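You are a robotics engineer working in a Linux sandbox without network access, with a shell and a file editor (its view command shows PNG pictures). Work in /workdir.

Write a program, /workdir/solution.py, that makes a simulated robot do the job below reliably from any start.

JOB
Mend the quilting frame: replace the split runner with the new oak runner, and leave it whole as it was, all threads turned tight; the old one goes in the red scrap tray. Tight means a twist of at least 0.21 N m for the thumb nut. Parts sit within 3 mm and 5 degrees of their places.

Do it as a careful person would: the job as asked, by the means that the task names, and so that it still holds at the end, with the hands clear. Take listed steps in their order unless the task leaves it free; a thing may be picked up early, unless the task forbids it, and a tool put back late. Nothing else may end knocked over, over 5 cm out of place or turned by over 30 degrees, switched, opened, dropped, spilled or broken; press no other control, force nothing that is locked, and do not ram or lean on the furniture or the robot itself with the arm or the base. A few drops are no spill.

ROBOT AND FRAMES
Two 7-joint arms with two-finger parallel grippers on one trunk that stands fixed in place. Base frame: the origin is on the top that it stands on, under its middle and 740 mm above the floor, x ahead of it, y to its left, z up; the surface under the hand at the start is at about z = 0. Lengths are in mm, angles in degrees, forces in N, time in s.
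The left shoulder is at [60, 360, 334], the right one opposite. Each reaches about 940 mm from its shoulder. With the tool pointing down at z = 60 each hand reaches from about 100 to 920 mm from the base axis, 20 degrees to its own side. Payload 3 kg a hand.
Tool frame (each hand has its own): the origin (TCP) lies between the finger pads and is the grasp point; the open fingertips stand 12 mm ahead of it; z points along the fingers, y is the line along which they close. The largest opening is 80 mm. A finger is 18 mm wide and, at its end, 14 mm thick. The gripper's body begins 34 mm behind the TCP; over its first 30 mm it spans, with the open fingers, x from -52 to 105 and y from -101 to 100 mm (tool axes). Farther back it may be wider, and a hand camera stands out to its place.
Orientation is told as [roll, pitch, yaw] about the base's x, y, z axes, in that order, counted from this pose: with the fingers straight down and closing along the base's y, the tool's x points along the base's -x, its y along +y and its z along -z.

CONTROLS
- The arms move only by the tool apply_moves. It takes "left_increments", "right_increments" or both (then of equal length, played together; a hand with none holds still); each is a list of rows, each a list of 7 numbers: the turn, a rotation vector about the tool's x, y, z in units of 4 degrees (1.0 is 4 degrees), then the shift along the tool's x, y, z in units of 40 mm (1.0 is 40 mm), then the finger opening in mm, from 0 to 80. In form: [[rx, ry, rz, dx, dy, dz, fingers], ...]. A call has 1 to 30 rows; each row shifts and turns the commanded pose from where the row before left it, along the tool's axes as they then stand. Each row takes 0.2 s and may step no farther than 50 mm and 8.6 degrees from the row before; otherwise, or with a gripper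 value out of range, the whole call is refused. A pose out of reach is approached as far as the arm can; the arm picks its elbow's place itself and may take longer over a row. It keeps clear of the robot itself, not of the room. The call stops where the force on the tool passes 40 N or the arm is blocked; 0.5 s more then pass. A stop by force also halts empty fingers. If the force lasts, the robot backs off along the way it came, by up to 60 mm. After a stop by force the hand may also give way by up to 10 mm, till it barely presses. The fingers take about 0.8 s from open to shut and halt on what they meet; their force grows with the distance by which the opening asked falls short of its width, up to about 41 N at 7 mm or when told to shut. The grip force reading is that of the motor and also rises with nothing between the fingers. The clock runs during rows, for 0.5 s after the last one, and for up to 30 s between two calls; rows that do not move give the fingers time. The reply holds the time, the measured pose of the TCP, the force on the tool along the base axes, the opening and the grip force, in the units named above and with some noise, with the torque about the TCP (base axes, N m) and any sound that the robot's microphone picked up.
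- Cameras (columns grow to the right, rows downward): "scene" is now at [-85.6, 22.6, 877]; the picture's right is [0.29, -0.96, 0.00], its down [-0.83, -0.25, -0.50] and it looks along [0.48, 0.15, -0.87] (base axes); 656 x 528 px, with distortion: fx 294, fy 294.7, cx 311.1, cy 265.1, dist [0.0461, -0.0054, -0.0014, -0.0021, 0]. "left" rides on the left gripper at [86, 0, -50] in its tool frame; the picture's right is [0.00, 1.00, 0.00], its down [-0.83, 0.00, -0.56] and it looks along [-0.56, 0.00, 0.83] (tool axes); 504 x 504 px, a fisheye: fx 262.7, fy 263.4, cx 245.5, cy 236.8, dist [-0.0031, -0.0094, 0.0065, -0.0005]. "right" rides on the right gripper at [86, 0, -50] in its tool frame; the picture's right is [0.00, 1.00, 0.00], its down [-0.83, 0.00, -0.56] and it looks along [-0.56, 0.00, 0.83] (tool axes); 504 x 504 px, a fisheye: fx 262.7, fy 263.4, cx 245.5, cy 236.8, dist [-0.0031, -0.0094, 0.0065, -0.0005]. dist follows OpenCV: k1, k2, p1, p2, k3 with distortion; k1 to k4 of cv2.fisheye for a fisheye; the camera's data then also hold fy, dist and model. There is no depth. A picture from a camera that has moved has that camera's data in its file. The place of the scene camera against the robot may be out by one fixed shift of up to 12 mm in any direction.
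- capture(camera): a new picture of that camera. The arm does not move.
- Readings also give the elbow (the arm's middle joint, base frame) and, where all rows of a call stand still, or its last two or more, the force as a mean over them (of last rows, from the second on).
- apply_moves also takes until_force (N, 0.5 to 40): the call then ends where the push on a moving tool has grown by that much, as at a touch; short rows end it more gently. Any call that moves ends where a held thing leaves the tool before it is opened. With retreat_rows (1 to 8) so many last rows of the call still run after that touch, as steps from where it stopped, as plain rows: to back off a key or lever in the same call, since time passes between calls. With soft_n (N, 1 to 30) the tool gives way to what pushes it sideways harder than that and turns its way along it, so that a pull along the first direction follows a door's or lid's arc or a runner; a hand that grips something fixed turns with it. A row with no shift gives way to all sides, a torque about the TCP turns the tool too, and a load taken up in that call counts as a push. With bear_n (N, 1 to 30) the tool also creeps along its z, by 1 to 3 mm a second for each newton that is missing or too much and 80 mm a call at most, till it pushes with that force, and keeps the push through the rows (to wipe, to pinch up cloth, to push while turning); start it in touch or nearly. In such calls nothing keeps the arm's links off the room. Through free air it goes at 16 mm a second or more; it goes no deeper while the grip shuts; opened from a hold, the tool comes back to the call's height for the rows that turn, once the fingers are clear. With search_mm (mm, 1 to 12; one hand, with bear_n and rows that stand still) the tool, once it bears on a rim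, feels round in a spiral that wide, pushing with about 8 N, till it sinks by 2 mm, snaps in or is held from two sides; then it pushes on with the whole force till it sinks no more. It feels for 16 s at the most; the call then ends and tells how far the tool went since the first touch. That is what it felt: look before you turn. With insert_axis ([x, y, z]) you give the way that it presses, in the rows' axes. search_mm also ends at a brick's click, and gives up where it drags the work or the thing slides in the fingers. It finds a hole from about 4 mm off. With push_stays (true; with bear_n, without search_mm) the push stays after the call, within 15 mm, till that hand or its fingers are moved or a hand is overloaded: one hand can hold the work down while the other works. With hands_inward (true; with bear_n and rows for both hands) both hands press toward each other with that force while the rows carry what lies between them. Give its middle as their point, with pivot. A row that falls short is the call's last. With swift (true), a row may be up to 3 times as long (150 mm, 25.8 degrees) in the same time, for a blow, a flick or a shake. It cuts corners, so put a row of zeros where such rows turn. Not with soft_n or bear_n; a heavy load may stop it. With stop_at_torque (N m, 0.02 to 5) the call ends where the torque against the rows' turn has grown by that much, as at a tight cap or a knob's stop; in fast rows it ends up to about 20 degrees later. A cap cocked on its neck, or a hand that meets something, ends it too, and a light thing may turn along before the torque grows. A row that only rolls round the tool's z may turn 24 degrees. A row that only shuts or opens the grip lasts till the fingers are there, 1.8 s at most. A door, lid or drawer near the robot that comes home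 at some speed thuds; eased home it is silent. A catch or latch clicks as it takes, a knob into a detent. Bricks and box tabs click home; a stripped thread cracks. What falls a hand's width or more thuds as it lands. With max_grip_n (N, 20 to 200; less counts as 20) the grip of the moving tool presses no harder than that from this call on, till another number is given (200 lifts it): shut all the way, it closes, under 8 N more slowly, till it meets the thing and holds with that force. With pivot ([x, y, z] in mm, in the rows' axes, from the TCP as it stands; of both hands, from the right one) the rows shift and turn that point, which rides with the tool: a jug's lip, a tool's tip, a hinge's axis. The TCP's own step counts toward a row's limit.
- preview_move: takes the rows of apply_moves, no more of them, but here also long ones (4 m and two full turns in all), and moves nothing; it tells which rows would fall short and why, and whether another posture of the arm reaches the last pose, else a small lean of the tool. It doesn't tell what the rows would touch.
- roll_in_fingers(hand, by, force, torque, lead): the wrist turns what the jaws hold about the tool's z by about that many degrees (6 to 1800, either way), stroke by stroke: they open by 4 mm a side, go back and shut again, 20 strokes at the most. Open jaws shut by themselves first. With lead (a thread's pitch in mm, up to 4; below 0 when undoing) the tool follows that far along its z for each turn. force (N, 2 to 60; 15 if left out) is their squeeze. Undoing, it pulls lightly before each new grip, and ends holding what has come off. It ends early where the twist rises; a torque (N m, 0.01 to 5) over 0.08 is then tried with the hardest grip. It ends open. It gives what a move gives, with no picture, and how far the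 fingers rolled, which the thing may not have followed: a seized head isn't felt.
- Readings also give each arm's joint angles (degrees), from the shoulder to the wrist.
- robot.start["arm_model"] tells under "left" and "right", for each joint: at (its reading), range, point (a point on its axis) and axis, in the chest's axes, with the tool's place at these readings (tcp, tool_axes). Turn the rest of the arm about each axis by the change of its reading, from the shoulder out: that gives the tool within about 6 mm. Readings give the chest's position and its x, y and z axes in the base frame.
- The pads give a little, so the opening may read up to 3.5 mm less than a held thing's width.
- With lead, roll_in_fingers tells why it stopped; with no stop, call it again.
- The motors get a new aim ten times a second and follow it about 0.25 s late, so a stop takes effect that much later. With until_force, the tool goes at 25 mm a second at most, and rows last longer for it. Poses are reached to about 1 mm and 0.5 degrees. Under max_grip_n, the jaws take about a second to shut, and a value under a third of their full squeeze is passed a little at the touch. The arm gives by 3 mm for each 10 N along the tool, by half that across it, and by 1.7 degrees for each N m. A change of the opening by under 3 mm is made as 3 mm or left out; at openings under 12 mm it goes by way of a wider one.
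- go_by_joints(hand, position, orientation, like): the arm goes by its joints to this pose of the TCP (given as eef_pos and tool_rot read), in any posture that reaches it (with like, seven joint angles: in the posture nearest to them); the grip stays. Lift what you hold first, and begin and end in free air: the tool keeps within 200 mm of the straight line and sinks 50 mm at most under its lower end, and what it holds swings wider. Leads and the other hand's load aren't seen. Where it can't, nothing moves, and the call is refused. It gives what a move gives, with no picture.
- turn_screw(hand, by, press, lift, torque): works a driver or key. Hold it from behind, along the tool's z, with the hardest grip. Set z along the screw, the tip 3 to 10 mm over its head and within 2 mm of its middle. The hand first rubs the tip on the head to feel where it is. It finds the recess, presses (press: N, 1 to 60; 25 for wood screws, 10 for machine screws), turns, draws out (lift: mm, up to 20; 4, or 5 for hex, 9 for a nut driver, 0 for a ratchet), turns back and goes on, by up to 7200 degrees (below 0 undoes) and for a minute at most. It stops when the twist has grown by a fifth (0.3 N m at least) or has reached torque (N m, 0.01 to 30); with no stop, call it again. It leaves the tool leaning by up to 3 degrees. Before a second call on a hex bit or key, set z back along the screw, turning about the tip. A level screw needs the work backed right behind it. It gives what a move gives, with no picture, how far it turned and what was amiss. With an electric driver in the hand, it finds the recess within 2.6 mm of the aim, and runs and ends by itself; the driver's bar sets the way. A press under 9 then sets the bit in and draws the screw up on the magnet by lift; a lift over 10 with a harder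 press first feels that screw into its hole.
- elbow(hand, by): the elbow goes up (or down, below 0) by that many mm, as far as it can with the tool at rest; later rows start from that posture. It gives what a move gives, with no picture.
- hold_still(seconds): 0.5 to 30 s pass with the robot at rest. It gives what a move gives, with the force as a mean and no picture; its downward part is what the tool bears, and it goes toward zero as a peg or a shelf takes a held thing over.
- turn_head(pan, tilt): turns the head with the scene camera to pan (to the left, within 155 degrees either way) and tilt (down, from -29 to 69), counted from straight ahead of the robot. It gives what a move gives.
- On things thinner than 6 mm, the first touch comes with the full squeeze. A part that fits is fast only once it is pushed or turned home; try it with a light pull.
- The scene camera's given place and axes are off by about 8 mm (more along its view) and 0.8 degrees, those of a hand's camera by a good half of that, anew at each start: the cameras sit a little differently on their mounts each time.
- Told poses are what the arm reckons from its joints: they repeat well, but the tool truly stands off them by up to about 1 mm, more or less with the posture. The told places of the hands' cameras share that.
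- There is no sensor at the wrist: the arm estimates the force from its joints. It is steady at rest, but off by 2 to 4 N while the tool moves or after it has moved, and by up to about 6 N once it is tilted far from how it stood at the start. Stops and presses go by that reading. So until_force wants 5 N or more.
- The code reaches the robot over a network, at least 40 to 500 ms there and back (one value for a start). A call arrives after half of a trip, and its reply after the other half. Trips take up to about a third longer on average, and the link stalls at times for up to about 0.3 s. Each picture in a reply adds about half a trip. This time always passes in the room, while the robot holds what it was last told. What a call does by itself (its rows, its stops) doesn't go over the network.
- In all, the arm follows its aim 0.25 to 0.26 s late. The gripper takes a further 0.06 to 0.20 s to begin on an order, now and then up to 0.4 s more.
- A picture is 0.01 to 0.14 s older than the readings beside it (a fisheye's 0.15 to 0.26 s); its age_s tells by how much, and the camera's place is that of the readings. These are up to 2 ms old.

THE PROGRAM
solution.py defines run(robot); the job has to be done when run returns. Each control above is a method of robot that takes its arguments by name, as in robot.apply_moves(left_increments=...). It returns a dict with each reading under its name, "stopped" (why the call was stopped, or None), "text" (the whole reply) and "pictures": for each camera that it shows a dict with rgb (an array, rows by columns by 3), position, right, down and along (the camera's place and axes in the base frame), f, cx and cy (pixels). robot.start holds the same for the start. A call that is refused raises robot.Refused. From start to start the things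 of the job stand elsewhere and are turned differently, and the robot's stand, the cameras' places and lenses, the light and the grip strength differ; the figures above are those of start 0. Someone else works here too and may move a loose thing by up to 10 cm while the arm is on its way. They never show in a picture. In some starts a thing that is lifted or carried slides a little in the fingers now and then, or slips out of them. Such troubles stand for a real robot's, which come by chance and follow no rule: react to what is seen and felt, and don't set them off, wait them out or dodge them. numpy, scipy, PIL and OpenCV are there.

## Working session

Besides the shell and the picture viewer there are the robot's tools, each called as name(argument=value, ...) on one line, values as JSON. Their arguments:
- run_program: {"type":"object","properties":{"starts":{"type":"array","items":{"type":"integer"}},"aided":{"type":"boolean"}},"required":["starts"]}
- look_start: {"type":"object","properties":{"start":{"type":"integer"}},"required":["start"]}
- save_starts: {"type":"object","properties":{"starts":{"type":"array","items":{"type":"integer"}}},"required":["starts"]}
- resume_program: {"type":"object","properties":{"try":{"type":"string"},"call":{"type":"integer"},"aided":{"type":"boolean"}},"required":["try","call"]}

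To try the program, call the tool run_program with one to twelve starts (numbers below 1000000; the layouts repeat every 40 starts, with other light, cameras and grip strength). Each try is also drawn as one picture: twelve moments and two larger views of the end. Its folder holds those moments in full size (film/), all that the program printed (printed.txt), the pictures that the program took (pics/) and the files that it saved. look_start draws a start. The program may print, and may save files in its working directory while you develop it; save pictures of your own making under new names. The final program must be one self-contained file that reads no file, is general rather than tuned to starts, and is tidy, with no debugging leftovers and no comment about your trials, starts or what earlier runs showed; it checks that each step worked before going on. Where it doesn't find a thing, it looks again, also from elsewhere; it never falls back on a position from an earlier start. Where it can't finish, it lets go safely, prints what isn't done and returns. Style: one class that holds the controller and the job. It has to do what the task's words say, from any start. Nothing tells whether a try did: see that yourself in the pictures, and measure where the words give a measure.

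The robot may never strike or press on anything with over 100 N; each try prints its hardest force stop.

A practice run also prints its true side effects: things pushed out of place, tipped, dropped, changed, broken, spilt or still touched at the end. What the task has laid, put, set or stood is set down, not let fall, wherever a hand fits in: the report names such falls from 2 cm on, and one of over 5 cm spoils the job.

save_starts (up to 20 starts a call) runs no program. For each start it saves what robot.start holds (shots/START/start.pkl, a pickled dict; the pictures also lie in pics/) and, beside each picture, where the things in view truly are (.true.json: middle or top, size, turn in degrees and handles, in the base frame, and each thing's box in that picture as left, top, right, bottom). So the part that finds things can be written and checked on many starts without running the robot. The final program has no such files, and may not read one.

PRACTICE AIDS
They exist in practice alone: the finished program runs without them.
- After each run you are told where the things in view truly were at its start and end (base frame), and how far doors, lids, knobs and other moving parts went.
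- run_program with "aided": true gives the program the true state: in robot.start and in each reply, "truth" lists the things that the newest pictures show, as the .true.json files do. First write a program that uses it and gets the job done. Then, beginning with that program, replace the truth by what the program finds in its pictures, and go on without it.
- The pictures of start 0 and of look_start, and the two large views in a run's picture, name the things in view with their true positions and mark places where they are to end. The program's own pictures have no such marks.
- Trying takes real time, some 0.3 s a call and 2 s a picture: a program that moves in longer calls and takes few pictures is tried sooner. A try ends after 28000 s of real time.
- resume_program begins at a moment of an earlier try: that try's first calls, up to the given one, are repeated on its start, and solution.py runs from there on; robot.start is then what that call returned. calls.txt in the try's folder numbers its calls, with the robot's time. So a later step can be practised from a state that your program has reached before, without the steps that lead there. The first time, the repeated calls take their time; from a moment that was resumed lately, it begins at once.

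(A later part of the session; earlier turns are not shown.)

run_program(starts=[54,55,56,57,58,59,60,61,62,63,64,65])

```text
start 54: the program ran to its end; ended at 1716 s after 1011 calls; force stops 0; side effects: none; picture: runs/010_start54/film.png
truly, at the start (base frame, mm): frame stand middle [333.0, -44.0, 48.0], turned -71.0 degrees; oak runner middle [407.0, -19.0, 59.0], turned -71.0 degrees; oak runner middle [568.0, 29.0, 9.0], turned 89.0 degrees; frame stretcher middle [293.0, 75.0, 75.0], turned 19.0 degrees; frame stretcher middle [373.0, -162.0, 75.0], turned 19.0 degrees; thumb nut middle [219.0, 50.0, 90.0], turned -71.0 degrees; thumb nut middle [367.0, 100.0, 90.0], turned -71.0 degrees; thumb nut middle [299.0, -187.0, 90.0], turned -71.0 degrees; thumb nut middle [447.0, -137.0, 90.0], turned -71.0 degrees; split runner middle [259.0, -69.0, 59.0], turned -71.0 degrees; scrap tray top [696.0, 22.0, 4.0], turned 8.0 degrees; quilting frame leaflet middle [671.0, 320.0, 133.0], turned 2.0 degrees; red scrap tray middle [696.0, 22.0, 11.0], turned 8.0 degrees
truly, at the end (base frame, mm): frame stand middle [329.0, -40.0, 48.0], turned -74.0 degrees; oak runner middle [404.0, -18.0, 59.0], turned -74.0 degrees; oak runner middle [254.0, -61.0, 59.0], turned 106.0 degrees; frame stretcher middle [294.0, 80.0, 75.0], turned 16.0 degrees; frame stretcher middle [363.0, -159.0, 75.0], turned 16.0 degrees; thumb nut middle [219.0, 59.0, 90.0], turned 131.0 degrees; thumb nut middle [369.0, 102.0, 90.0], turned 92.0 degrees; thumb nut middle [288.0, -181.0, 90.0], turned -141.0 degrees; thumb nut middle [438.0, -138.0, 90.0], turned -150.0 degrees; split runner middle [694.0, 20.0, 13.0], turned -82.0 degrees; scrap tray top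 [696.0, 22.0, 4.0], turned 8.0 degrees
Setback: thumb nut 2 slipped out of the fingers.
thumb nut 1 holds 0.27 N m
thumb nut 2 holds 0.39 N m
Setback: thumb nut 3 did not come tight.
Setback: thumb nut 3 did not come tight.
Setback: thumb nut 3 did not come tight.
thumb nut 3 holds 0.28 N m
thumb nut 4 holds 0.29 N m
The frame is mended.

start 55: the program ran to its end; ended at 2044 s after 1103 calls; force stops 0; side effects: none; picture: runs/010_start55/film.png
truly, at the start (base frame, mm): frame stand middle [320.0, -107.0, 48.0], turned 22.0 degrees; oak runner middle [291.0, -34.0, 59.0], turned 22.0 degrees; oak runner middle [577.0, 24.0, 9.0], turned 70.0 degrees; frame stretcher middle [204.0, -153.0, 75.0], turned 112.0 degrees; frame stretcher middle [436.0, -60.0, 75.0], turned 112.0 degrees; thumb nut middle [233.0, -225.0, 90.0], turned 22.0 degrees; thumb nut middle [175.0, -81.0, 90.0], turned 22.0 degrees; thumb nut middle [465.0, -133.0, 90.0], turned 22.0 degrees; thumb nut middle [407.0, 12.0, 90.0], turned 22.0 degrees; split runner middle [349.0, -179.0, 59.0], turned 22.0 degrees; scrap tray top [716.0, 21.0, 4.0], turned -2.0 degrees; quilting frame leaflet middle [658.0, 323.0, 133.0], turned 3.0 degrees; red scrap tray middle [716.0, 21.0, 11.0], turned -2.0 degrees
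truly, at the end (base frame, mm): frame stand middle [309.0, -30.0, 48.0], turned 15.0 degrees; oak runner middle [289.0, 45.0, 59.0], turned 15.0 degrees; oak runner middle [330.0, -105.0, 59.0], turned 15.0 degrees; frame stretcher middle [189.0, -63.0, 75.0], turned 106.0 degrees; frame stretcher middle [429.0, 3.0, 75.0], turned 105.0 degrees; thumb nut middle [734.0, -213.0, 8.0], turned 109.0 degrees; thumb nut middle [168.0, 12.0, 90.0], turned 12.0 degrees; thumb nut middle [451.0, -72.0, 90.0], turned -170.0 degrees; thumb nut middle [409.0, 78.0, 90.0], turned 100.0 degrees; split runner middle [712.0, 24.0, 13.0], turned -92.0 degrees; scrap tray top [716.0, 21.0, 4.0], turned -2.0 degrees
thumb nut 1 holds 0.32 N m
thumb nut 2 holds 0.29 N m
Setback: thumb nut 3 did not come tight.
Setback: thumb nut 3 did not come tight.
Setback: thumb nut 3 did not come tight.
Setback: thumb nut 3 did not come tight.
Setback: thumb nut 3 did not come tight.
Not done: tighten thumb nut 3; put thumb nut 4 on; tighten thumb nut 4; leave the frame where it stood.

start 56: the program ran to its end; ended at 474 s after 217 calls; force stops 0; side effects: frame nut is still touched; picture: runs/010_start56/film.png
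truly, at the start (base frame, mm): frame stand middle [253.0, -29.0, 48.0], turned 19.0 degrees; oak runner middle [227.0, 45.0, 59.0], turned 19.0 degrees; oak runner middle [478.0, 22.0, 9.0], turned 84.0 degrees; frame stretcher middle [135.0, -70.0, 75.0], turned 109.0 degrees; frame stretcher middle [371.0, 12.0, 75.0], turned 109.0 degrees; thumb nut middle [160.0, -144.0, 90.0], turned 19.0 degrees; thumb nut middle [109.0, 4.0, 90.0], turned 19.0 degrees; thumb nut middle [396.0, -62.0, 90.0], turned 19.0 degrees; thumb nut middle [345.0, 85.0, 90.0], turned 19.0 degrees; split runner middle [278.0, -103.0, 59.0], turned 19.0 degrees; scrap tray top [593.0, 31.0, 4.0], turned 4.0 degrees; quilting frame leaflet middle [580.0, 329.0, 133.0], turned 2.0 degrees; red scrap tray middle [593.0, 31.0, 11.0], turned 4.0 degrees
truly, at the end (base frame, mm): frame stand middle [279.0, -20.0, 48.0], turned 19.0 degrees; oak runner middle [254.0, 54.0, 59.0], turned 19.0 degrees; oak runner middle [478.0, 22.0, 9.0], turned 84.0 degrees; frame stretcher middle [162.0, -61.0, 75.0], turned 109.0 degrees; frame stretcher middle [398.0, 21.0, 75.0], turned 109.0 degrees; thumb nut middle [378.0, 445.0, 551.0], turned -178.0 degrees; thumb nut middle [301.0, -260.0, 8.0], turned 169.0 degrees; thumb nut middle [721.0, 122.0, 8.0], turned -177.0 degrees; thumb nut middle [641.0, -200.0, 8.0], turned 110.0 degrees; split runner middle [306.0, -94.0, 59.0], turned 19.0 degrees; scrap tray top [593.0, 31.0, 4.0], turned 4.0 degrees
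624845844403], 'like': [75.95948280987085, 9.465851989109424, 0.0, 26.80000000000001, 0.0, 143.73414801089058, -71.80300177456945]} it found no way there; nothing moved
Setback: the left arm found no way.
REFUSED go_by_joints {'hand': 'left', 'position': [719.9145520524456, -199.20551104910794, 150.0], 'orientation': [0.0, 0.0, -112.11484755732153], 'like': [40.286970016914815, 73.70442165467956, 0.0, 26.80000000000001, 0.0, 79.49557834532042, -71.82787754040672]} it found no way there; nothing moved
REFUSED go_by_joints {'hand': 'left', 'position': [161.9953548754803, -47.352250766638804, 810.3836239753986], 'orientation': [0.0, 0.0, -147.7624845844403], 'like': [75.95948280987085, 11.311311442275752, 0.0, 26.80000000000001, 0.0, 141.88868855772424, -71.80300177456945]} it found no way there; nothing moved
REFUSED go_by_joints {'hand': 'left', 'position': [161.9953548754803, -47.352250766638804, 870.3836239753986], 'orientation': [0.0, 0.0, -147.7624845844403], 'like': [75.95948280987085, 9.465851989109424, 0.0, 26.80000000000001, 0.0, 143.73414801089058, -71.80300177456945]} it found no way there; nothing moved
Setback: the left arm found no way.
REFUSED go_by_joints {'hand': 'left', 'position': [719.9145520524456, -199.20551104910794, 150.0], 'orientation': [0.0, 0.0, -112.11484755732153], 'like': [40.286970016914815, 73.70442165467956, 0.0, 26.80000000000001, 0.0, 79.49557834532042, -71.82787754040672]} it found no way there; nothing moved
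REFUSED go_by_joints {'hand': 'left', 'position': [161.9953548754803, -47.352250766638804, 810.3836239753986], 'orientation': [0.0, 0.0, -147.7624845844403], 'like': [75.95948280987085, 11.311311442275752, 0.0, 26.80000000000001, 0.0, 141.88868855772424, -71.80300177456945]} it found no way there; nothing moved
REFUSED go_by_joints {'hand': 'left', 'position': [161.9953548754803, -47.352250766638804, 870.3836239753986], 'orientation': [0.0, 0.0, -147.7624845844403], 'like': [75.95948280987085, 9.465851989109424, 0.0, 26.80000000000001, 0.0, 143.73414801089058, -71.80300177456945]} it found no way there; nothing moved
Setback: the left arm found no way.
Not done: take thumb nut 4 off; take stretcher 1 off; take stretcher 2 off; put the split runner in the scrap tray; put new runner on; put stretcher 1 on; put stretcher 2 on; put thumb nut 1 on; tighten thumb nut 1; put thumb nut 2 on; tighten thumb nut 2; put thumb nut 3 on; tighten thumb nut 3; put thumb nut 4 on; tighten thumb nut 4; leave the frame where it stood.

start 57: the program ran to its end; ended at 1068 s after 639 calls; force stops 0; side effects: frame nut is still touched; picture: runs/010_start57/film.png
truly, at the start (base frame, mm): frame stand middle [303.0, 25.0, 48.0], turned -8.0 degrees; oak runner middle [314.0, 102.0, 59.0], turned -8.0 degrees; oak runner middle [394.0, 350.0, 9.0], turned 135.0 degrees; frame stretcher middle [179.0, 43.0, 75.0], turned 82.0 degrees; frame stretcher middle [427.0, 7.0, 75.0], turned 82.0 degrees; thumb nut middle [168.0, -35.0, 90.0], turned -8.0 degrees; thumb nut middle [190.0, 120.0, 90.0], turned -8.0 degrees; thumb nut middle [415.0, -70.0, 90.0], turned -8.0 degrees; thumb nut middle [438.0, 84.0, 90.0], turned -8.0 degrees; split runner middle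 [292.0, -52.0, 59.0], turned -8.0 degrees; scrap tray top [469.0, 442.0, 4.0], turned 42.0 degrees; red scrap tray middle [469.0, 442.0, 11.0], turned 42.0 degrees; quilting frame leaflet middle [248.0, 634.0, 133.0], turned 46.0 degrees; blue doll quilt middle [594.0, 732.0, 22.0], its own corners [[656.0, 669.0, 3.0], [528.0, 707.0, 3.0], [523.0, 829.0, 9.0], [590.0, 719.0, 72.0]], 27% lying open
truly, at the end (base frame, mm): frame stand middle [302.0, 25.0, 48.0], turned -8.0 degrees; oak runner middle [313.0, 103.0, 59.0], turned -8.0 degrees; oak runner middle [291.0, -52.0, 59.0], turned -8.0 degrees; frame stretcher middle [179.0, 44.0, 75.0], turned 82.0 degrees; frame stretcher middle [425.0, 7.0, 75.0], turned 82.0 degrees; thumb nut middle [383.0, -196.0, 8.0], turned 6.0 degrees; thumb nut middle [479.0, 321.0, 742.0], turned 7.0 degrees; thumb nut middle [414.0, -70.0, 90.0], turned -109.0 degrees; thumb nut middle [437.0, 84.0, 90.0], turned -19.0 degrees; split runner middle [472.0, 443.0, 13.0], turned -48.0 degrees; scrap tray top [469.0, 442.0, 4.0], turned 42.0 degrees
76099425314], 'orientation': [0.0, 0.0, -164.43755941077288], 'like': [5.310765713515707, 9.51432867917572, 0.0, 26.80000000000001, 0.0, 143.68567132082427, -159.12679369725717]} it found no way there; nothing moved
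Setback: the left arm found no way.
REFUSED go_by_joints {'hand': 'left', 'position': [190.59163653415433, 119.78167901857898, 150.0], 'orientation': [0.0, 0.0, 139.56423946520184], 'like': [61.4598360538683, -27.63304462980618, 0.0, 178.57962898013366, 0.0, 29.05341564967253, -158.9759244809299]} it found no way there; nothing moved
REFUSED go_by_joints {'hand': 'left', 'position': [478.1970762638011, 321.02577454908555, 808.7976099425314], 'orientation': [0.0, 0.0, -164.43755941077288], 'like': [5.310765713515707, 11.36698323542366, 0.0, 26.80000000000001, 0.0, 141.8330167645763, -159.12679369725717]} it found no way there; nothing moved
REFUSED go_by_joints {'hand': 'left', 'position': [478.1970762638011, 321.02577454908555, 868.7976099425314], 'orientation': [0.0, 0.0, -164.43755941077288], 'like': [5.310765713515707, 9.51432867917572, 0.0, 26.80000000000001, 0.0, 143.68567132082427, -159.12679369725717]} it found no way there; nothing moved
Setback: the left arm found no way.
Traceback (most recent call last):
  File "solution.py", line 1456, in run
    try: m.work()
         ~~~~~~^^
  File "solution.py", line 1385, in work
    self.attempt(self.transfer, self.held[hand], 'spot', times=3)
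    ~~~~~~~~~~~~^^^^^^^^^^^^^^^^^^^^^^^^^^^^^^^^^^^^^^^^^^^^^^^^^
  File "solution.py", line 1373, in attempt
    method(*arguments)
    ~~~~~~^^^^^^^^^^^^
  File "solution.py", line 1424, in new
    try: r = old(self, *a, **k)
             ~~~^^^^^^^^^^^^^^^
  File "solution.py", line 1257, in transfer
    self.lay_down(hand, target)
    ~~~~~~~~~~~~~^^^^^^^^^^^^^^
  File "solution.py", line 1424, in new
    try: r = old(self, *a, **k)
             ~~~^^^^^^^^^^^^^^^
  File "solution.py", line 1177, in lay_down
    self.check_spot(thing, [hand])
    ~~~~~~~~~~~~~~~^^^^^^^^^^^^^^^
  File "solution.py", line 1169, in check_spot
    self.keep_spot(thing, hands)
    ~~~~~~~~~~~~~~^^^^^^^^^^^^^^
  File "solution.py", line 1427, in new
    print(pre + name, *([] if enter else [_s(x) for x in a if not isinstance(x, list)]), '->', _s(r), extra(self, r, *a) if extra else '')
                                                                                                      ~~~~~^^^^^^^^^^^^^
TypeError: <lambda>() takes 3 positional arguments but 4 were given

start 58: the program ran to its end; ended at 2300 s after 1428 calls; force stops 1, the hardest at 40 N; side effects: none; picture: runs/010_start58/film.png
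truly, at the start (base frame, mm): frame stand middle [407.0, 375.0, 48.0], turned -49.0 degrees; oak runner middle [466.0, 426.0, 59.0], turned -49.0 degrees; oak runner middle [356.0, -43.0, 9.0], turned -12.0 degrees; frame stretcher middle [325.0, 470.0, 75.0], turned 41.0 degrees; frame stretcher middle [489.0, 281.0, 75.0], turned 41.0 degrees; thumb nut middle [266.0, 418.0, 90.0], turned -49.0 degrees; thumb nut middle [384.0, 521.0, 90.0], turned -49.0 degrees; thumb nut middle [430.0, 230.0, 90.0], turned -49.0 degrees; thumb nut middle [548.0, 332.0, 90.0], turned -49.0 degrees; split runner middle [348.0, 324.0, 59.0], turned -49.0 degrees; scrap tray top [373.0, -167.0, 4.0], turned -91.0 degrees; quilting frame leaflet middle [673.0, -99.0, 133.0], turned -93.0 degrees; red doll quilt middle [474.0, 724.0, 19.0], its own corners [[468.0, 718.0, 3.0], [554.0, 779.0, 14.0], [522.0, 641.0, 30.0], [394.0, 636.0, 3.0]], 34% lying open; red scrap tray middle [373.0, -167.0, 11.0], turned -91.0 degrees
truly, at the end (base frame, mm): frame stand middle [397.0, 381.0, 48.0], turned -53.0 degrees; oak runner middle [460.0, 428.0, 59.0], turned -53.0 degrees; oak runner middle [335.0, 335.0, 59.0], turned 127.0 degrees; frame stretcher middle [323.0, 481.0, 75.0], turned 37.0 degrees; frame stretcher middle [473.0, 281.0, 75.0], turned 37.0 degrees; thumb nut middle [260.0, 435.0, 90.0], turned 85.0 degrees; thumb nut middle [385.0, 528.0, 90.0], turned -11.0 degrees; thumb nut middle [410.0, 235.0, 90.0], turned -163.0 degrees; thumb nut middle [535.0, 328.0, 90.0], turned 13.0 degrees; split runner middle [373.0, -164.0, 13.0], turned 179.0 degrees; scrap tray top [373.0, -167.0, 4.0], turned -91.0 degrees
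Setback: thumb nut 1 slipped out of the fingers.
Setback: stretcher 2 did not go onto the studs.
thumb nut 1 holds 0.28 N m
Setback: thumb nut 2 did not go onto the studs.
Setback: thumb nut 2 did not go onto the studs.
Setback: thumb nut 2 did not come tight.
thumb nut 2 holds 0.27 N m
Setback: thumb nut 3 did not go onto the studs.
Setback: thumb nut 3 did not come tight.
Setback: thumb nut 3 did not come tight.
Setback: thumb nut 3 did not come tight.
thumb nut 3 holds 0.27 N m
Setback: thumb nut 4 did not come tight.
thumb nut 4 holds 0.30 N m
The frame is mended.

start 59: the program ran to its end; ended at 1890 s after 1167 calls; force stops 0; side effects: none; picture: runs/010_start59/film.png
truly, at the start (base frame, mm): frame stand middle [278.0, 79.0, 48.0], turned 52.0 degrees; oak runner middle [216.0, 127.0, 59.0], turned 52.0 degrees; oak runner middle [444.0, 299.0, 9.0], turned 137.0 degrees; frame stretcher middle [201.0, -19.0, 75.0], turned 142.0 degrees; frame stretcher middle [354.0, 178.0, 75.0], turned 142.0 degrees; thumb nut middle [262.0, -67.0, 90.0], turned 52.0 degrees; thumb nut middle [139.0, 29.0, 90.0], turned 52.0 degrees; thumb nut middle [416.0, 130.0, 90.0], turned 52.0 degrees; thumb nut middle [293.0, 226.0, 90.0], turned 52.0 degrees; split runner middle [339.0, 31.0, 59.0], turned 52.0 degrees; scrap tray top [511.0, 418.0, 4.0], turned 44.0 degrees; red scrap tray middle [511.0, 418.0, 11.0], turned 44.0 degrees; quilting frame leaflet middle [292.0, 605.0, 133.0], turned 44.0 degrees; blue doll quilt middle [629.0, 697.0, 22.0], its own corners [[691.0, 633.0, 3.0], [563.0, 672.0, 3.0], [558.0, 794.0, 9.0], [625.0, 684.0, 72.0]], 27% lying open
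truly, at the end (base frame, mm): frame stand middle [294.0, 88.0, 48.0], turned 45.0 degrees; oak runner middle [239.0, 144.0, 59.0], turned 45.0 degrees; oak runner middle [349.0, 33.0, 59.0], turned 45.0 degrees; frame stretcher middle [206.0, 0.0, 75.0], turned 135.0 degrees; frame stretcher middle [383.0, 176.0, 75.0], turned 135.0 degrees; thumb nut middle [614.0, 501.0, 8.0], turned -53.0 degrees; thumb nut middle [151.0, 56.0, 90.0], turned -91.0 degrees; thumb nut middle [438.0, 121.0, 90.0], turned 58.0 degrees; thumb nut middle [328.0, 232.0, 90.0], turned 73.0 degrees; split runner middle [511.0, 417.0, 13.0], turned -47.0 degrees; scrap tray top [511.0, 418.0, 4.0], turned 44.0 degrees
Setback: thumb nut 1 did not come tight.
thumb nut 1 holds 0.26 N m
thumb nut 2 holds 0.26 N m
Setback: thumb nut 3 did not come tight.
Setback: thumb nut 3 did not come tight.
Setback: thumb nut 3 did not come tight.
Setback: thumb nut 3 did not come tight.
Setback: thumb nut 3 did not come tight.
Not done: tighten thumb nut 3; put thumb nut 4 on; tighten thumb nut 4; leave the frame where it stood.

start 60: the program ran to its end; ended at 404 s after 197 calls; force stops 0; side effects: frame nut is still touched; picture: runs/010_start60/film.png
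truly, at the start (base frame, mm): frame stand middle [378.0, 375.0, 48.0], turned -57.0 degrees; oak runner middle [444.0, 417.0, 59.0], turned -57.0 degrees; oak runner middle [342.0, -28.0, 9.0], turned 1.0 degrees; frame stretcher middle [311.0, 480.0, 75.0], turned 33.0 degrees; frame stretcher middle [446.0, 270.0, 75.0], turned 33.0 degrees; thumb nut middle [245.0, 438.0, 90.0], turned -57.0 degrees; thumb nut middle [376.0, 522.0, 90.0], turned -57.0 degrees; thumb nut middle [381.0, 227.0, 90.0], turned -57.0 degrees; thumb nut middle [512.0, 312.0, 90.0], turned -57.0 degrees; split runner middle [313.0, 332.0, 59.0], turned -57.0 degrees; scrap tray top [388.0, -165.0, 4.0], turned -88.0 degrees; quilting frame leaflet middle [688.0, -112.0, 133.0], turned -90.0 degrees; red scrap tray middle [388.0, -165.0, 11.0], turned -88.0 degrees; red doll quilt middle [474.0, 724.0, 19.0], its own corners [[468.0, 718.0, 3.0], [554.0, 779.0, 14.0], [522.0, 641.0, 30.0], [394.0, 636.0, 3.0]], 34% lying open
truly, at the end (base frame, mm): frame stand middle [494.0, 415.0, 48.0], turned -57.0 degrees; oak runner middle [560.0, 458.0, 59.0], turned -57.0 degrees; oak runner middle [342.0, -28.0, 9.0], turned 1.0 degrees; frame stretcher middle [426.0, 520.0, 75.0], turned 33.0 degrees; frame stretcher middle [562.0, 310.0, 75.0], turned 33.0 degrees; thumb nut middle [361.0, 478.0, 90.0], turned -57.0 degrees; thumb nut middle [379.0, 446.0, 551.0], turned 2.0 degrees; thumb nut middle [215.0, 55.0, 8.0], turned 54.0 degrees; thumb nut middle [515.0, 75.0, 8.0], turned 15.0 degrees; split runner middle [428.0, 373.0, 59.0], turned -57.0 degrees; scrap tray top [388.0, -165.0, 4.0], turned -88.0 degrees
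65443], 'like': [-25.053950051453306, 9.515995605445724, 0.0, 26.80000000000001, 0.0, 143.68400439455428, 84.91037463509099]} it found no way there; nothing moved
Setback: the left arm found no way.
REFUSED go_by_joints {'hand': 'left', 'position': [294.10676334165913, 275.14895496892785, 150.0], 'orientation': [0.0, 0.0, 65.08627030055743], 'like': [19.91500513495385, -34.2147081038288, 0.0, 182.83856237751664, 0.0, 31.37614572631216, 85.00127543551127]} it found no way there; nothing moved
REFUSED go_by_joints {'hand': 'left', 'position': [440.3819670746725, 537.8580128388592, 808.5397477850372], 'orientation': [0.0, 0.0, 109.9643246865443], 'like': [-25.053950051453306, 11.368897781888592, 0.0, 26.80000000000001, 0.0, 141.8311022181114, 84.91037463509099]} it found no way there; nothing moved
REFUSED go_by_joints {'hand': 'left', 'position': [440.3819670746725, 537.8580128388592, 868.5397477850372], 'orientation': [0.0, 0.0, 109.9643246865443], 'like': [-25.053950051453306, 9.515995605445724, 0.0, 26.80000000000001, 0.0, 143.68400439455428, 84.91037463509099]} it found no way there; nothing moved
Setback: the left arm found no way.
REFUSED go_by_joints {'hand': 'left', 'position': [294.10676334165913, 275.14895496892785, 150.0], 'orientation': [0.0, 0.0, 65.08627030055743], 'like': [19.91500513495385, -34.2147081038288, 0.0, 182.83856237751664, 0.0, 31.37614572631216, 85.00127543551127]} it found no way there; nothing moved
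REFUSED go_by_joints {'hand': 'left', 'position': [440.3819670746725, 537.8580128388592, 808.5397477850372], 'orientation': [0.0, 0.0, 109.9643246865443], 'like': [-25.053950051453306, 11.368897781888592, 0.0, 26.80000000000001, 0.0, 141.8311022181114, 84.91037463509099]} it found no way there; nothing moved
REFUSED go_by_joints {'hand': 'left', 'position': [440.3819670746725, 537.8580128388592, 868.5397477850372], 'orientation': [0.0, 0.0, 109.9643246865443], 'like': [-25.053950051453306, 9.515995605445724, 0.0, 26.80000000000001, 0.0, 143.68400439455428, 84.91037463509099]} it found no way there; nothing moved
Setback: the left arm found no way.
Not done: take thumb nut 3 off; take thumb nut 4 off; take stretcher 1 off; take stretcher 2 off; put the split runner in the scrap tray; put new runner on; put stretcher 1 on; put stretcher 2 on; put thumb nut 1 on; tighten thumb nut 1; put thumb nut 2 on; tighten thumb nut 2; put thumb nut 3 on; tighten thumb nut 3; put thumb nut 4 on; tighten thumb nut 4; leave the frame where it stood.

start 61: the program ran to its end; ended at 1334 s after 709 calls; force stops 0; side effects: none; picture: runs/010_start61/film.png
truly, at the start (base frame, mm): frame stand middle [248.0, 93.0, 48.0], turned 54.0 degrees; oak runner middle [185.0, 139.0, 59.0], turned 54.0 degrees; oak runner middle [437.0, 385.0, 9.0], turned 127.0 degrees; frame stretcher middle [174.0, -8.0, 75.0], turned 144.0 degrees; frame stretcher middle [322.0, 194.0, 75.0], turned 144.0 degrees; thumb nut middle [237.0, -54.0, 90.0], turned 54.0 degrees; thumb nut middle [111.0, 38.0, 90.0], turned 54.0 degrees; thumb nut middle [385.0, 148.0, 90.0], turned 54.0 degrees; thumb nut middle [259.0, 240.0, 90.0], turned 54.0 degrees; split runner middle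 [311.0, 47.0, 59.0], turned 54.0 degrees; scrap tray top [522.0, 482.0, 4.0], turned 35.0 degrees; quilting frame leaflet middle [272.0, 659.0, 133.0], turned 44.0 degrees; red scrap tray middle [522.0, 482.0, 11.0], turned 35.0 degrees; blue doll quilt middle [629.0, 768.0, 22.0], its own corners [[691.0, 704.0, 3.0], [563.0, 742.0, 3.0], [558.0, 865.0, 9.0], [625.0, 754.0, 72.0]], 27% lying open
truly, at the end (base frame, mm): frame stand middle [247.0, 92.0, 48.0], turned 53.0 degrees; oak runner middle [185.0, 139.0, 59.0], turned 53.0 degrees; oak runner middle [309.0, 45.0, 59.0], turned 53.0 degrees; frame stretcher middle [172.0, -8.0, 75.0], turned 143.0 degrees; frame stretcher middle [322.0, 192.0, 75.0], turned 143.0 degrees; thumb nut middle [234.0, -55.0, 90.0], turned -21.0 degrees; thumb nut middle [110.0, 40.0, 90.0], turned -162.0 degrees; thumb nut middle [385.0, 145.0, 90.0], turned -24.0 degrees; thumb nut middle [261.0, 239.0, 90.0], turned -32.0 degrees; split runner middle [521.0, 479.0, 13.0], turned 125.0 degrees; scrap tray top [522.0, 482.0, 4.0], turned 35.0 degrees
thumb nut 1 holds 0.29 N m
thumb nut 2 holds 0.34 N m
thumb nut 3 holds 0.36 N m
thumb nut 4 holds 0.29 N m
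The frame is mended.

start 62: the program ran to its end; ended at 1549 s after 981 calls; force stops 0; side effects: none; picture: runs/010_start62/film.png
truly, at the start (base frame, mm): frame stand middle [272.0, 13.0, 48.0], turned 5.0 degrees; oak runner middle [265.0, 91.0, 59.0], turned 5.0 degrees; oak runner middle [583.0, 15.0, 9.0], turned 91.0 degrees; frame stretcher middle [148.0, 2.0, 75.0], turned 95.0 degrees; frame stretcher middle [397.0, 25.0, 75.0], turned 95.0 degrees; thumb nut middle [155.0, -76.0, 90.0], turned 5.0 degrees; thumb nut middle [141.0, 79.0, 90.0], turned 5.0 degrees; thumb nut middle [404.0, -52.0, 90.0], turned 5.0 degrees; thumb nut middle [389.0, 103.0, 90.0], turned 5.0 degrees; split runner middle [280.0, -64.0, 59.0], turned 5.0 degrees; scrap tray top [693.0, 26.0, 4.0], turned 8.0 degrees; quilting frame leaflet middle [655.0, 327.0, 133.0], turned -3.0 degrees; red scrap tray middle [693.0, 26.0, 11.0], turned 8.0 degrees
truly, at the end (base frame, mm): frame stand middle [274.0, 15.0, 48.0], turned 3.0 degrees; oak runner middle [271.0, 93.0, 59.0], turned 3.0 degrees; oak runner middle [278.0, -63.0, 59.0], turned -177.0 degrees; frame stretcher middle [149.0, 9.0, 75.0], turned 93.0 degrees; frame stretcher middle [399.0, 21.0, 75.0], turned 93.0 degrees; thumb nut middle [372.0, -246.0, 8.0], turned -174.0 degrees; thumb nut middle [633.0, -206.0, 8.0], turned 97.0 degrees; thumb nut middle [402.0, -57.0, 90.0], turned -178.0 degrees; thumb nut middle [395.0, 99.0, 90.0], turned 83.0 degrees; split runner middle [690.0, 28.0, 13.0], turned 98.0 degrees; scrap tray top [693.0, 26.0, 4.0], turned 8.0 degrees
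thumb nut 1 holds 0.37 N m
Setback: thumb nut 2 did not come tight.
Setback: thumb nut 2 did not come tight.
Setback: thumb nut 2 did not come tight.
Setback: thumb nut 2 did not come tight.
Setback: thumb nut 2 did not come tight.
Not done: tighten thumb nut 2; put thumb nut 3 on; tighten thumb nut 3; put thumb nut 4 on; tighten thumb nut 4; leave the frame where it stood.

start 63: the program ran to its end; ended at 1469 s after 946 calls; force stops 0; side effects: none; picture: runs/010_start63/film.png
truly, at the start (base frame, mm): frame stand middle [313.0, -146.0, 48.0], turned 46.0 degrees; oak runner middle [256.0, -92.0, 59.0], turned 46.0 degrees; oak runner middle [585.0, 29.0, 9.0], turned 106.0 degrees; frame stretcher middle [226.0, -237.0, 75.0], turned 136.0 degrees; frame stretcher middle [399.0, -56.0, 75.0], turned 136.0 degrees; thumb nut middle [282.0, -291.0, 90.0], turned 46.0 degrees; thumb nut middle [170.0, -183.0, 90.0], turned 46.0 degrees; thumb nut middle [455.0, -110.0, 90.0], turned 46.0 degrees; thumb nut middle [343.0, -2.0, 90.0], turned 46.0 degrees; split runner middle [369.0, -200.0, 59.0], turned 46.0 degrees; scrap tray top [712.0, 21.0, 4.0], turned -2.0 degrees; quilting frame leaflet middle [661.0, 320.0, 133.0], turned 1.0 degrees; red scrap tray middle [712.0, 21.0, 11.0], turned -2.0 degrees
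truly, at the end (base frame, mm): frame stand middle [370.0, -81.0, 48.0], turned 45.0 degrees; oak runner middle [315.0, -26.0, 59.0], turned 45.0 degrees; oak runner middle [425.0, -137.0, 59.0], turned 45.0 degrees; frame stretcher middle [282.0, -170.0, 75.0], turned 135.0 degrees; frame stretcher middle [458.0, 6.0, 75.0], turned 135.0 degrees; thumb nut middle [754.0, -222.0, 8.0], turned -172.0 degrees; thumb nut middle [356.0, 239.0, 8.0], turned -132.0 degrees; thumb nut middle [675.0, -222.0, 8.0], turned 170.0 degrees; thumb nut middle [404.0, 62.0, 90.0], turned -145.0 degrees; split runner middle [709.0, 19.0, 13.0], turned 88.0 degrees; scrap tray top [712.0, 21.0, 4.0], turned -2.0 degrees
Setback: thumb nut 1 did not come tight.
Setback: thumb nut 1 did not come tight.
Setback: thumb nut 1 did not come tight.
Setback: thumb nut 1 did not come tight.
Setback: thumb nut 1 did not come tight.
Not done: tighten thumb nut 1; put thumb nut 2 on; tighten thumb nut 2; put thumb nut 3 on; tighten thumb nut 3; put thumb nut 4 on; tighten thumb nut 4; leave the frame where it stood.

start 64: the program ran to its end; ended at 2122 s after 1429 calls; force stops 0; side effects: none; picture: runs/010_start64/film.png
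truly, at the start (base frame, mm): frame stand middle [296.0, 45.0, 48.0], turned 16.0 degrees; oak runner middle [274.0, 120.0, 59.0], turned 16.0 degrees; oak runner middle [601.0, 17.0, 9.0], turned 91.0 degrees; frame stretcher middle [176.0, 10.0, 75.0], turned 106.0 degrees; frame stretcher middle [416.0, 81.0, 75.0], turned 106.0 degrees; thumb nut middle [198.0, -65.0, 90.0], turned 16.0 degrees; thumb nut middle [154.0, 85.0, 90.0], turned 16.0 degrees; thumb nut middle [438.0, 6.0, 90.0], turned 16.0 degrees; thumb nut middle [394.0, 155.0, 90.0], turned 16.0 degrees; split runner middle [318.0, -30.0, 59.0], turned 16.0 degrees; scrap tray top [702.0, 29.0, 4.0], turned 5.0 degrees; quilting frame leaflet middle [672.0, 328.0, 133.0], turned 3.0 degrees; red scrap tray middle [702.0, 29.0, 11.0], turned 5.0 degrees
truly, at the end (base frame, mm): frame stand middle [299.0, 31.0, 48.0], turned 7.0 degrees; oak runner middle [289.0, 108.0, 59.0], turned 7.0 degrees; oak runner middle [308.0, -47.0, 59.0], turned 7.0 degrees; frame stretcher middle [175.0, 14.0, 75.0], turned 98.0 degrees; frame stretcher middle [423.0, 47.0, 75.0], turned 97.0 degrees; thumb nut middle [285.0, -243.0, 8.0], turned -168.0 degrees; thumb nut middle [525.0, -124.0, 8.0], turned 103.0 degrees; thumb nut middle [433.0, -30.0, 90.0], turned 151.0 degrees; thumb nut middle [412.0, 125.0, 90.0], turned 91.0 degrees; split runner middle [698.0, 31.0, 13.0], turned -85.0 degrees; scrap tray top [702.0, 29.0, 4.0], turned 5.0 degrees
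Setback: thumb nut 1 did not come tight.
Setback: thumb nut 1 did not come tight.
Setback: thumb nut 1 did not come tight.
Setback: thumb nut 1 did not come tight.
thumb nut 1 holds 0.32 N m
Setback: thumb nut 2 did not come tight.
Setback: thumb nut 2 did not come tight.
Setback: thumb nut 2 did not come tight.
Setback: thumb nut 2 did not come tight.
Setback: thumb nut 2 did not come tight.
Not done: tighten thumb nut 2; put thumb nut 3 on; tighten thumb nut 3; put thumb nut 4 on; tighten thumb nut 4; leave the frame where it stood.

start 65: the program ran to its end; ended at 1794 s after 1085 calls; force stops 2, the hardest at 40 N; side effects: none; picture: runs/010_start65/film.png
truly, at the start (base frame, mm): frame stand middle [256.0, 129.0, 48.0], turned 17.0 degrees; oak runner middle [233.0, 204.0, 59.0], turned 17.0 degrees; oak runner middle [410.0, 346.0, 9.0], turned 130.0 degrees; frame stretcher middle [136.0, 93.0, 75.0], turned 107.0 degrees; frame stretcher middle [375.0, 166.0, 75.0], turned 107.0 degrees; thumb nut middle [159.0, 18.0, 90.0], turned 17.0 degrees; thumb nut middle [113.0, 167.0, 90.0], turned 17.0 degrees; thumb nut middle [398.0, 91.0, 90.0], turned 17.0 degrees; thumb nut middle [352.0, 241.0, 90.0], turned 17.0 degrees; split runner middle [279.0, 55.0, 59.0], turned 17.0 degrees; scrap tray top [476.0, 431.0, 4.0], turned 47.0 degrees; red scrap tray middle [476.0, 431.0, 11.0], turned 47.0 degrees; quilting frame leaflet middle [247.0, 634.0, 133.0], turned 42.0 degrees; blue doll quilt middle [594.0, 732.0, 22.0], its own corners [[656.0, 669.0, 3.0], [528.0, 707.0, 3.0], [523.0, 829.0, 9.0], [590.0, 719.0, 72.0]], 27% lying open
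truly, at the end (base frame, mm): frame stand middle [269.0, 73.0, 48.0], turned 15.0 degrees; oak runner middle [250.0, 147.0, 59.0], turned 15.0 degrees; oak runner middle [290.0, -3.0, 59.0], turned 15.0 degrees; frame stretcher middle [149.0, 40.0, 75.0], turned 105.0 degrees; frame stretcher middle [390.0, 104.0, 75.0], turned 105.0 degrees; thumb nut middle [573.0, 512.0, 8.0], turned -79.0 degrees; thumb nut middle [673.0, 430.0, 8.0], turned -152.0 degrees; thumb nut middle [554.0, 93.0, 8.0], turned 170.0 degrees; thumb nut middle [370.0, 180.0, 90.0], turned -101.0 degrees; split runner middle [481.0, 431.0, 13.0], turned -43.0 degrees; scrap tray top [476.0, 431.0, 4.0], turned 47.0 degrees
Setback: new runner slipped out of the fingers.
Setback: new runner slipped out of the fingers.
Setback: new runner did not go onto the studs.
Setback: new runner did not go onto the studs.
Setback: stretcher 1 slipped out of the fingers.
Setback: stretcher 1 did not go onto the studs.
Setback: stretcher 1 did not go onto the studs.
Setback: thumb nut 1 did not come tight.
Setback: thumb nut 1 did not come tight.
Setback: thumb nut 1 did not come tight.
Setback: thumb nut 1 did not come tight.
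Setback: thumb nut 1 did not come tight.
Not done: tighten thumb nut 1; put thumb nut 2 on; tighten thumb nut 2; put thumb nut 3 on; tighten thumb nut 3; put thumb nut 4 on; tighten thumb nut 4; leave the frame where it stood.
```

```bash
cd /workdir/runs; ls 010_start54; grep -n -A48 '>tighten thumb nut 3' 010_start55/trace.txt | cut -c1-170 | head -90
```

```text
calls.txt
film
film.png
log.pkl
pics
printed.txt
solution.py
trace.txt
437: 1114.4 #576 >tighten thumb nut 3
438- 1116.9 #579  see_frame view -> True (311.1 -14.6 0.3 y21.2)
439- 1116.9 #579  see_mounted view thumb nut 3 [1,1,0.10,0.05] -> fit(166.8 13.2 90.0 y21.2) s0.82 n41 d0.18 
440- 1122.0 #583  settle right (166.8 13.2 123.0 y180.0) -> None [-0.29  0.05 -0.34  0.45  0.23 -0.11]
441- 1124.2 #584  touch_down right 104.96 8.00 -> 105.10 (166.6 13.5 105.1 y-179.9) F[0.6, 0.6, 1.3] w43.6
442- 1129.5 #585  stroke right thumb nut 3 -300.00 32.00 -> None (166.0 15.0 105.0 y-29.7) F[-0.2, 0.3, 0.7] w27.4 g29 T-0.05 q104
443- 1136.8 #586  stroke right thumb nut 3 -300.00 32.00 -> None (165.8 15.0 103.5 y-29.7) F[-0.8, 0.9, 1.1] w27.4 g29 T-0.07 q105
444- 1143.8 #587  stroke right thumb nut 3 -300.00 32.00 -> None (166.0 14.9 102.9 y-29.9) F[0.1, 0.4, -0.1] w27.4 g26 T-0.23 q106
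445- 1151.0 #588  stroke right thumb nut 3 -300.00 32.00 -> None (165.8 15.4 102.1 y-29.6) F[0.3, 2.2, 0.4] w27.2 g29 T-0.07 q105
446- 1159.1 #589  stroke right thumb nut 3 -300.00 32.00 -> None (166.2 14.8 100.1 y-29.5) F[0.2, 1.1, 1.5] w27.4 g25 T-0.22 q105
447- 1167.1 #590  stroke right thumb nut 3 -300.00 32.00 -> None (165.9 14.4 101.4 y-29.4) F[-1.5, -0.5, 3.3] w27.2 g29 T-0.17 q105
448- 1174.5 #591  stroke right thumb nut 3 -300.00 32.00 -> None (165.9 14.5 97.2 y-29.7) F[0.8, 0.4, 0.9] w27.4 g26 T-0.06 q106
449- 1179.9 #592  stroke right thumb nut 3 -147.60 32.00 -> None (166.0 14.5 99.0 y-27.2) F[1.5, 0.8, -0.1] w26.6 g24 T-0.10 q102
450- 1182.3 #593  stroke right thumb nut 3 -8 32.00 -> None (165.7 14.6 97.8 y-27.3) F[-0.6, 1.7, 0.6] w26.8 g26 T0.10 q104
451- 1184.9 #595  held_twist right -> 0.06 
452- 1187.8 #596  stroke right thumb nut 3 -8 32.00 -> None (166.0 14.4 98.7 y-26.7) F[0.3, 0.9, 0.1] w26.6 g24 T-0.21 q103
453- 1190.0 #598  held_twist right -> -0.18 
454- 1192.3 #599  stroke right thumb nut 3 -8 32.00 -> None (166.0 14.3 98.6 y-26.5) F[-0.8, -1.1, 1.5] w26.6 g27 T-0.08 q103
455- 1194.5 #601  held_twist right -> 0.10 
456- 1196.9 #602  stroke right thumb nut 3 -8 32.00 -> None (166.1 14.3 98.4 y-26.6) F[0.3, 0.8, -0.3] w26.6 g27 T0.02 q103
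457- 1199.1 #604  held_twist right -> -0.04 
458- 1201.5 #605  stroke right thumb nut 3 -8 32.00 -> None (166.3 14.2 98.4 y-26.9) F[0.5, 1.5, -0.1] w26.6 g27 T-0.05 q103
459- 1204.1 #607  held_twist right -> 0.02 
460- 1208.0 #608  stroke right thumb nut 3 -120 32.00 -> None (166.1 14.6 97.8 y-27.1) F[0.1, -1.9, 2.3] w26.8 g21 T-0.11 q104
461- 1210.6 #610  held_twist right -> 0.03 
462- 1213.5 #611  stroke right thumb nut 3 -8 32.00 -> None (166.2 14.4 98.0 y-26.7) F[0.3, 1.6, 0.1] w26.8 g24 T-0.17 q103
463- 1215.6 #613  held_twist right -> -0.11 
464- 1218.5 #614  stroke right thumb nut 3 -8 32.00 -> None (166.4 14.5 98.7 y-26.9) F[-0.3, 1.8, 0.7] w26.6 g23 T-0.15 q103
465- 1220.9 #616  held_twist right -> -0.07 
466- 1223.8 #617  stroke right thumb nut 3 -8 32.00 -> None (166.5 14.4 98.6 y-26.8) F[-0.9, 1.8, -0.3] w26.6 g23 T-0.21 q103
467- 1226.0 #619  held_twist right -> -0.08 
468- 1228.9 #620  stroke right thumb nut 3 -8 32.00 -> None (166.2 14.5 97.6 y-27.0) F[-0.1, 0.5, 2.9] w26.8 g24 T-0.27 q103
469- 1231.1 #622  held_twist right -> -0.07 
470- 1234.0 #623  stroke right thumb nut 3 -8 32.00 -> None (166.4 14.7 98.8 y-26.8) F[0.1, 2.4, 0.4] w26.6 g23 T-0.14 q103
471- 1236.1 #625  held_twist right -> -0.14 
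472- 1240.3 #626  stroke right thumb nut 3 -120 32.00 -> None (166.5 14.7 98.4 y-27.0) F[0.0, -1.1, 3.7] w26.8 g25 T-0.25 q103
473- 1242.5 #628  held_twist right -> -0.08 
474- 1245.4 #629  stroke right thumb nut 3 -8 32.00 -> None (166.2 14.7 98.4 y-27.4) F[0.2, -0.6, 1.9] w26.6 g23 T-0.41 q103
475- 1247.6 #631  held_twist right -> 0.01 
476- 1250.0 #632  stroke right thumb nut 3 -8 32.00 -> None (166.3 14.6 98.4 y-27.0) F[0.0, -0.5, 0.3] w26.6 g27 T0.00 q104
477- 1252.2 #634  held_twist right -> -0.08 
478- 1254.9 #635  stroke right thumb nut 3 -8 32.00 -> None (166.6 14.4 98.5 y-26.3) F[-0.3, -0.7, -0.3] w26.6 g23 T-0.14 q103
479- 1257.0 #637  held_twist right -> -0.07 
480- 1259.9 #638  stroke right thumb nut 3 -8 32.00 -> None (166.1 14.4 98.4 y-26.4) F[0.5, 1.9, 0.5] w26.6 g23 T-0.19 q103
481- 1262.1 #640  held_twist right -> -0.11 
482- 1265.0 #641  stroke right thumb nut 3 -8 32.00 -> None (166.1 15.0 98.3 y-26.3) F[-1.0, 0.0, 3.2] w26.6 g24 T-0.34 q103
483- 1267.2 #643  held_twist right -> -0.11 
484- 1271.2 #644  stroke right thumb nut 3 -120 32.00 -> None (166.1 14.5 98.0 y-26.6) F[-0.6, 1.0, 0.0] w26.8 g22 T-0.36 q103
485- 1273.6 #646  held_twist right -> -0.23 
--
514: 1342.4 #686 >tighten thumb nut 3
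515- 1346.5 #690  see_frame view -> True (311.1 -17.0 0.3 y20.3)
516- 1346.5 #690  see_mounted view thumb nut 3 [1,1,0.10,0.05] -> fit(166.9 13.0 82.3 y20.3) s0.82 n41 d0.19 
517- 1352.5 #695  settle right (166.9 13.0 115.3 y0.0) -> None [-0.32  0.11 -0.67  0.46  0.15  0.24]
518- 1354.6 #696  touch_down right 97.31 8.00 -> 97.08 (166.9 13.1 97.1 y-0.2) F[1.0, -0.5, 0.3] w43.7
519- 1357.8 #697  stroke right thumb nut 3 -8 32.00 -> None (166.6 12.9 98.4 y-7.7) F[-0.5, 0.4, 0.4] w27.2 g24 T0.01 q86
520- 1359.9 #699  held_twist right -> 0.20 
521- 1362.8 #700  stroke right thumb nut 3 -8 32.00 -> None (167.0 12.8 98.3 y-16.1) F[1.2, 2.0, 0.3] w27.4 g26 T-0.15 q94
522- 1365.0 #702  held_twist right -> 0.10 
523- 1367.8 #703  stroke right thumb nut 3 -8 32.00 -> None (166.9 12.8 98.2 y-24.1) F[0.1, 0.2, 0.1] w26.8 g23 T-0.15 q102
524- 1370.2 #705  held_twist right -> -0.10 
525- 1373.1 #706  stroke right thumb nut 3 -8 32.00 -> None (166.8 12.9 98.2 y-25.2) F[0.7, 1.3, 1.6] w26.8 g24 T-0.16 q103
526- 1375.3 #708  held_twist right -> -0.09 
527- 1378.2 #709  stroke right thumb nut 3 -8 32.00 -> None (166.7 12.9 98.2 y-24.8) F[0.7, 0.1, 2.5] w26.8 g23 T-0.29 q103
528- 1380.3 #711  held_twist right -> -0.05 
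529- 1384.4 #712  stroke right thumb nut 3 -120 32.00 -> None (166.7 13.0 98.2 y-25.1) F[0.7, 1.6, 0.0] w26.8 g23 T-0.19 q103
530- 1386.5 #714  held_twist right -> -0.04 
531- 1389.5 #715  stroke right thumb nut 3 -8 32.00 -> None (166.5 13.0 98.8 y-25.0) F[0.6, 0.8, 0.8] w26.8 g24 T-0.23 q103
532- 1391.6 #717  held_twist right -> -0.13 
533- 1394.5 #718  stroke right thumb nut 3 -8 32.00 -> None (166.5 13.1 98.7 y-25.0) F[0.2, 0.9, 1.2] w26.8 g23 T-0.17 q103
534- 1396.7 #720  held_twist right -> -0.05 
535- 1399.6 #721  stroke right thumb nut 3 -8 32.00 -> None (167.2 13.0 98.2 y-25.1) F[0.5, 1.7, -0.3] w26.8 g23 T-0.15 q103
536- 1401.9 #723  held_twist right -> -0.12 
537- 1404.8 #724  stroke right thumb nut 3 -8 32.00 -> None (167.1 13.0 98.2 y-25.0) F[0.4, 0.9, 0.9] w26.8 g23 T-0.20 q103
538- 1407.0 #726  held_twist right -> -0.08 
539- 1409.9 #727  stroke right thumb nut 3 -8 32.00 -> None (166.9 13.0 98.2 y-25.0) F[0.1, -0.8, 3.4] w26.8 g24 T-0.44 q103
540- 1412.1 #729  held_twist right -> -0.04 
541- 1416.1 #730  stroke right thumb nut 3 -120 32.00 -> None (166.9 12.9 98.5 y-25.0) F[0.2, -2.0, 2.0] w27.0 g25 T-0.24 q103
542- 1418.3 #732  held_twist right -> -0.13 
543- 1421.2 #733  stroke right thumb nut 3 -8 32.00 -> None (166.9 12.6 98.5 y-24.7) F[-0.6, -0.7, 2.2] w26.8 g23 T-0.25 q103
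544- 1423.3 #735  held_twist right -> -0.15 
545- 1426.2 #736  stroke right thumb nut 3 -8 32.00 -> None (166.8 12.6 98.4 y-24.9) F[1.1, -0.4, 0.0] w26.8 g24 T-0.18 q103
546- 1428.4 #738  held_twist right -> -0.05 
547- 1431.3 #739  stroke right thumb nut 3 -8 32.00 -> None (166.7 12.6 98.3 y-24.5) F[-0.4, -0.5, 0.8] w26.8 g24 T-0.16 q103
548- 1433.5 #741  held_twist right -> -0.10 
549- 1436.4 #742  stroke right thumb nut 3 -8 32.00 -> None (166.6 12.7 98.3 y-24.5) F[0.0, -1.0, 2.2] w26.8 g24 T-0.31 q103
550- 1438.6 #744  held_twist right -> -0.08 
551- 1441.4 #745  stroke right thumb nut 3 -8 32.00 -> None (166.7 12.6 98.3 y-24.4) F[-3.0, 0.0, 2.7] w26.8 g23 T-0.17 q103
552- 1443.6 #747  held_twist right -> -0.06 
553- 1447.4 #748  stroke right thumb nut 3 -120 32.00 -> None (166.7 12.7 98.3 y-24.5) F[0.3, 0.4, 1.1] w27.2 g22 T-0.04 q103
```

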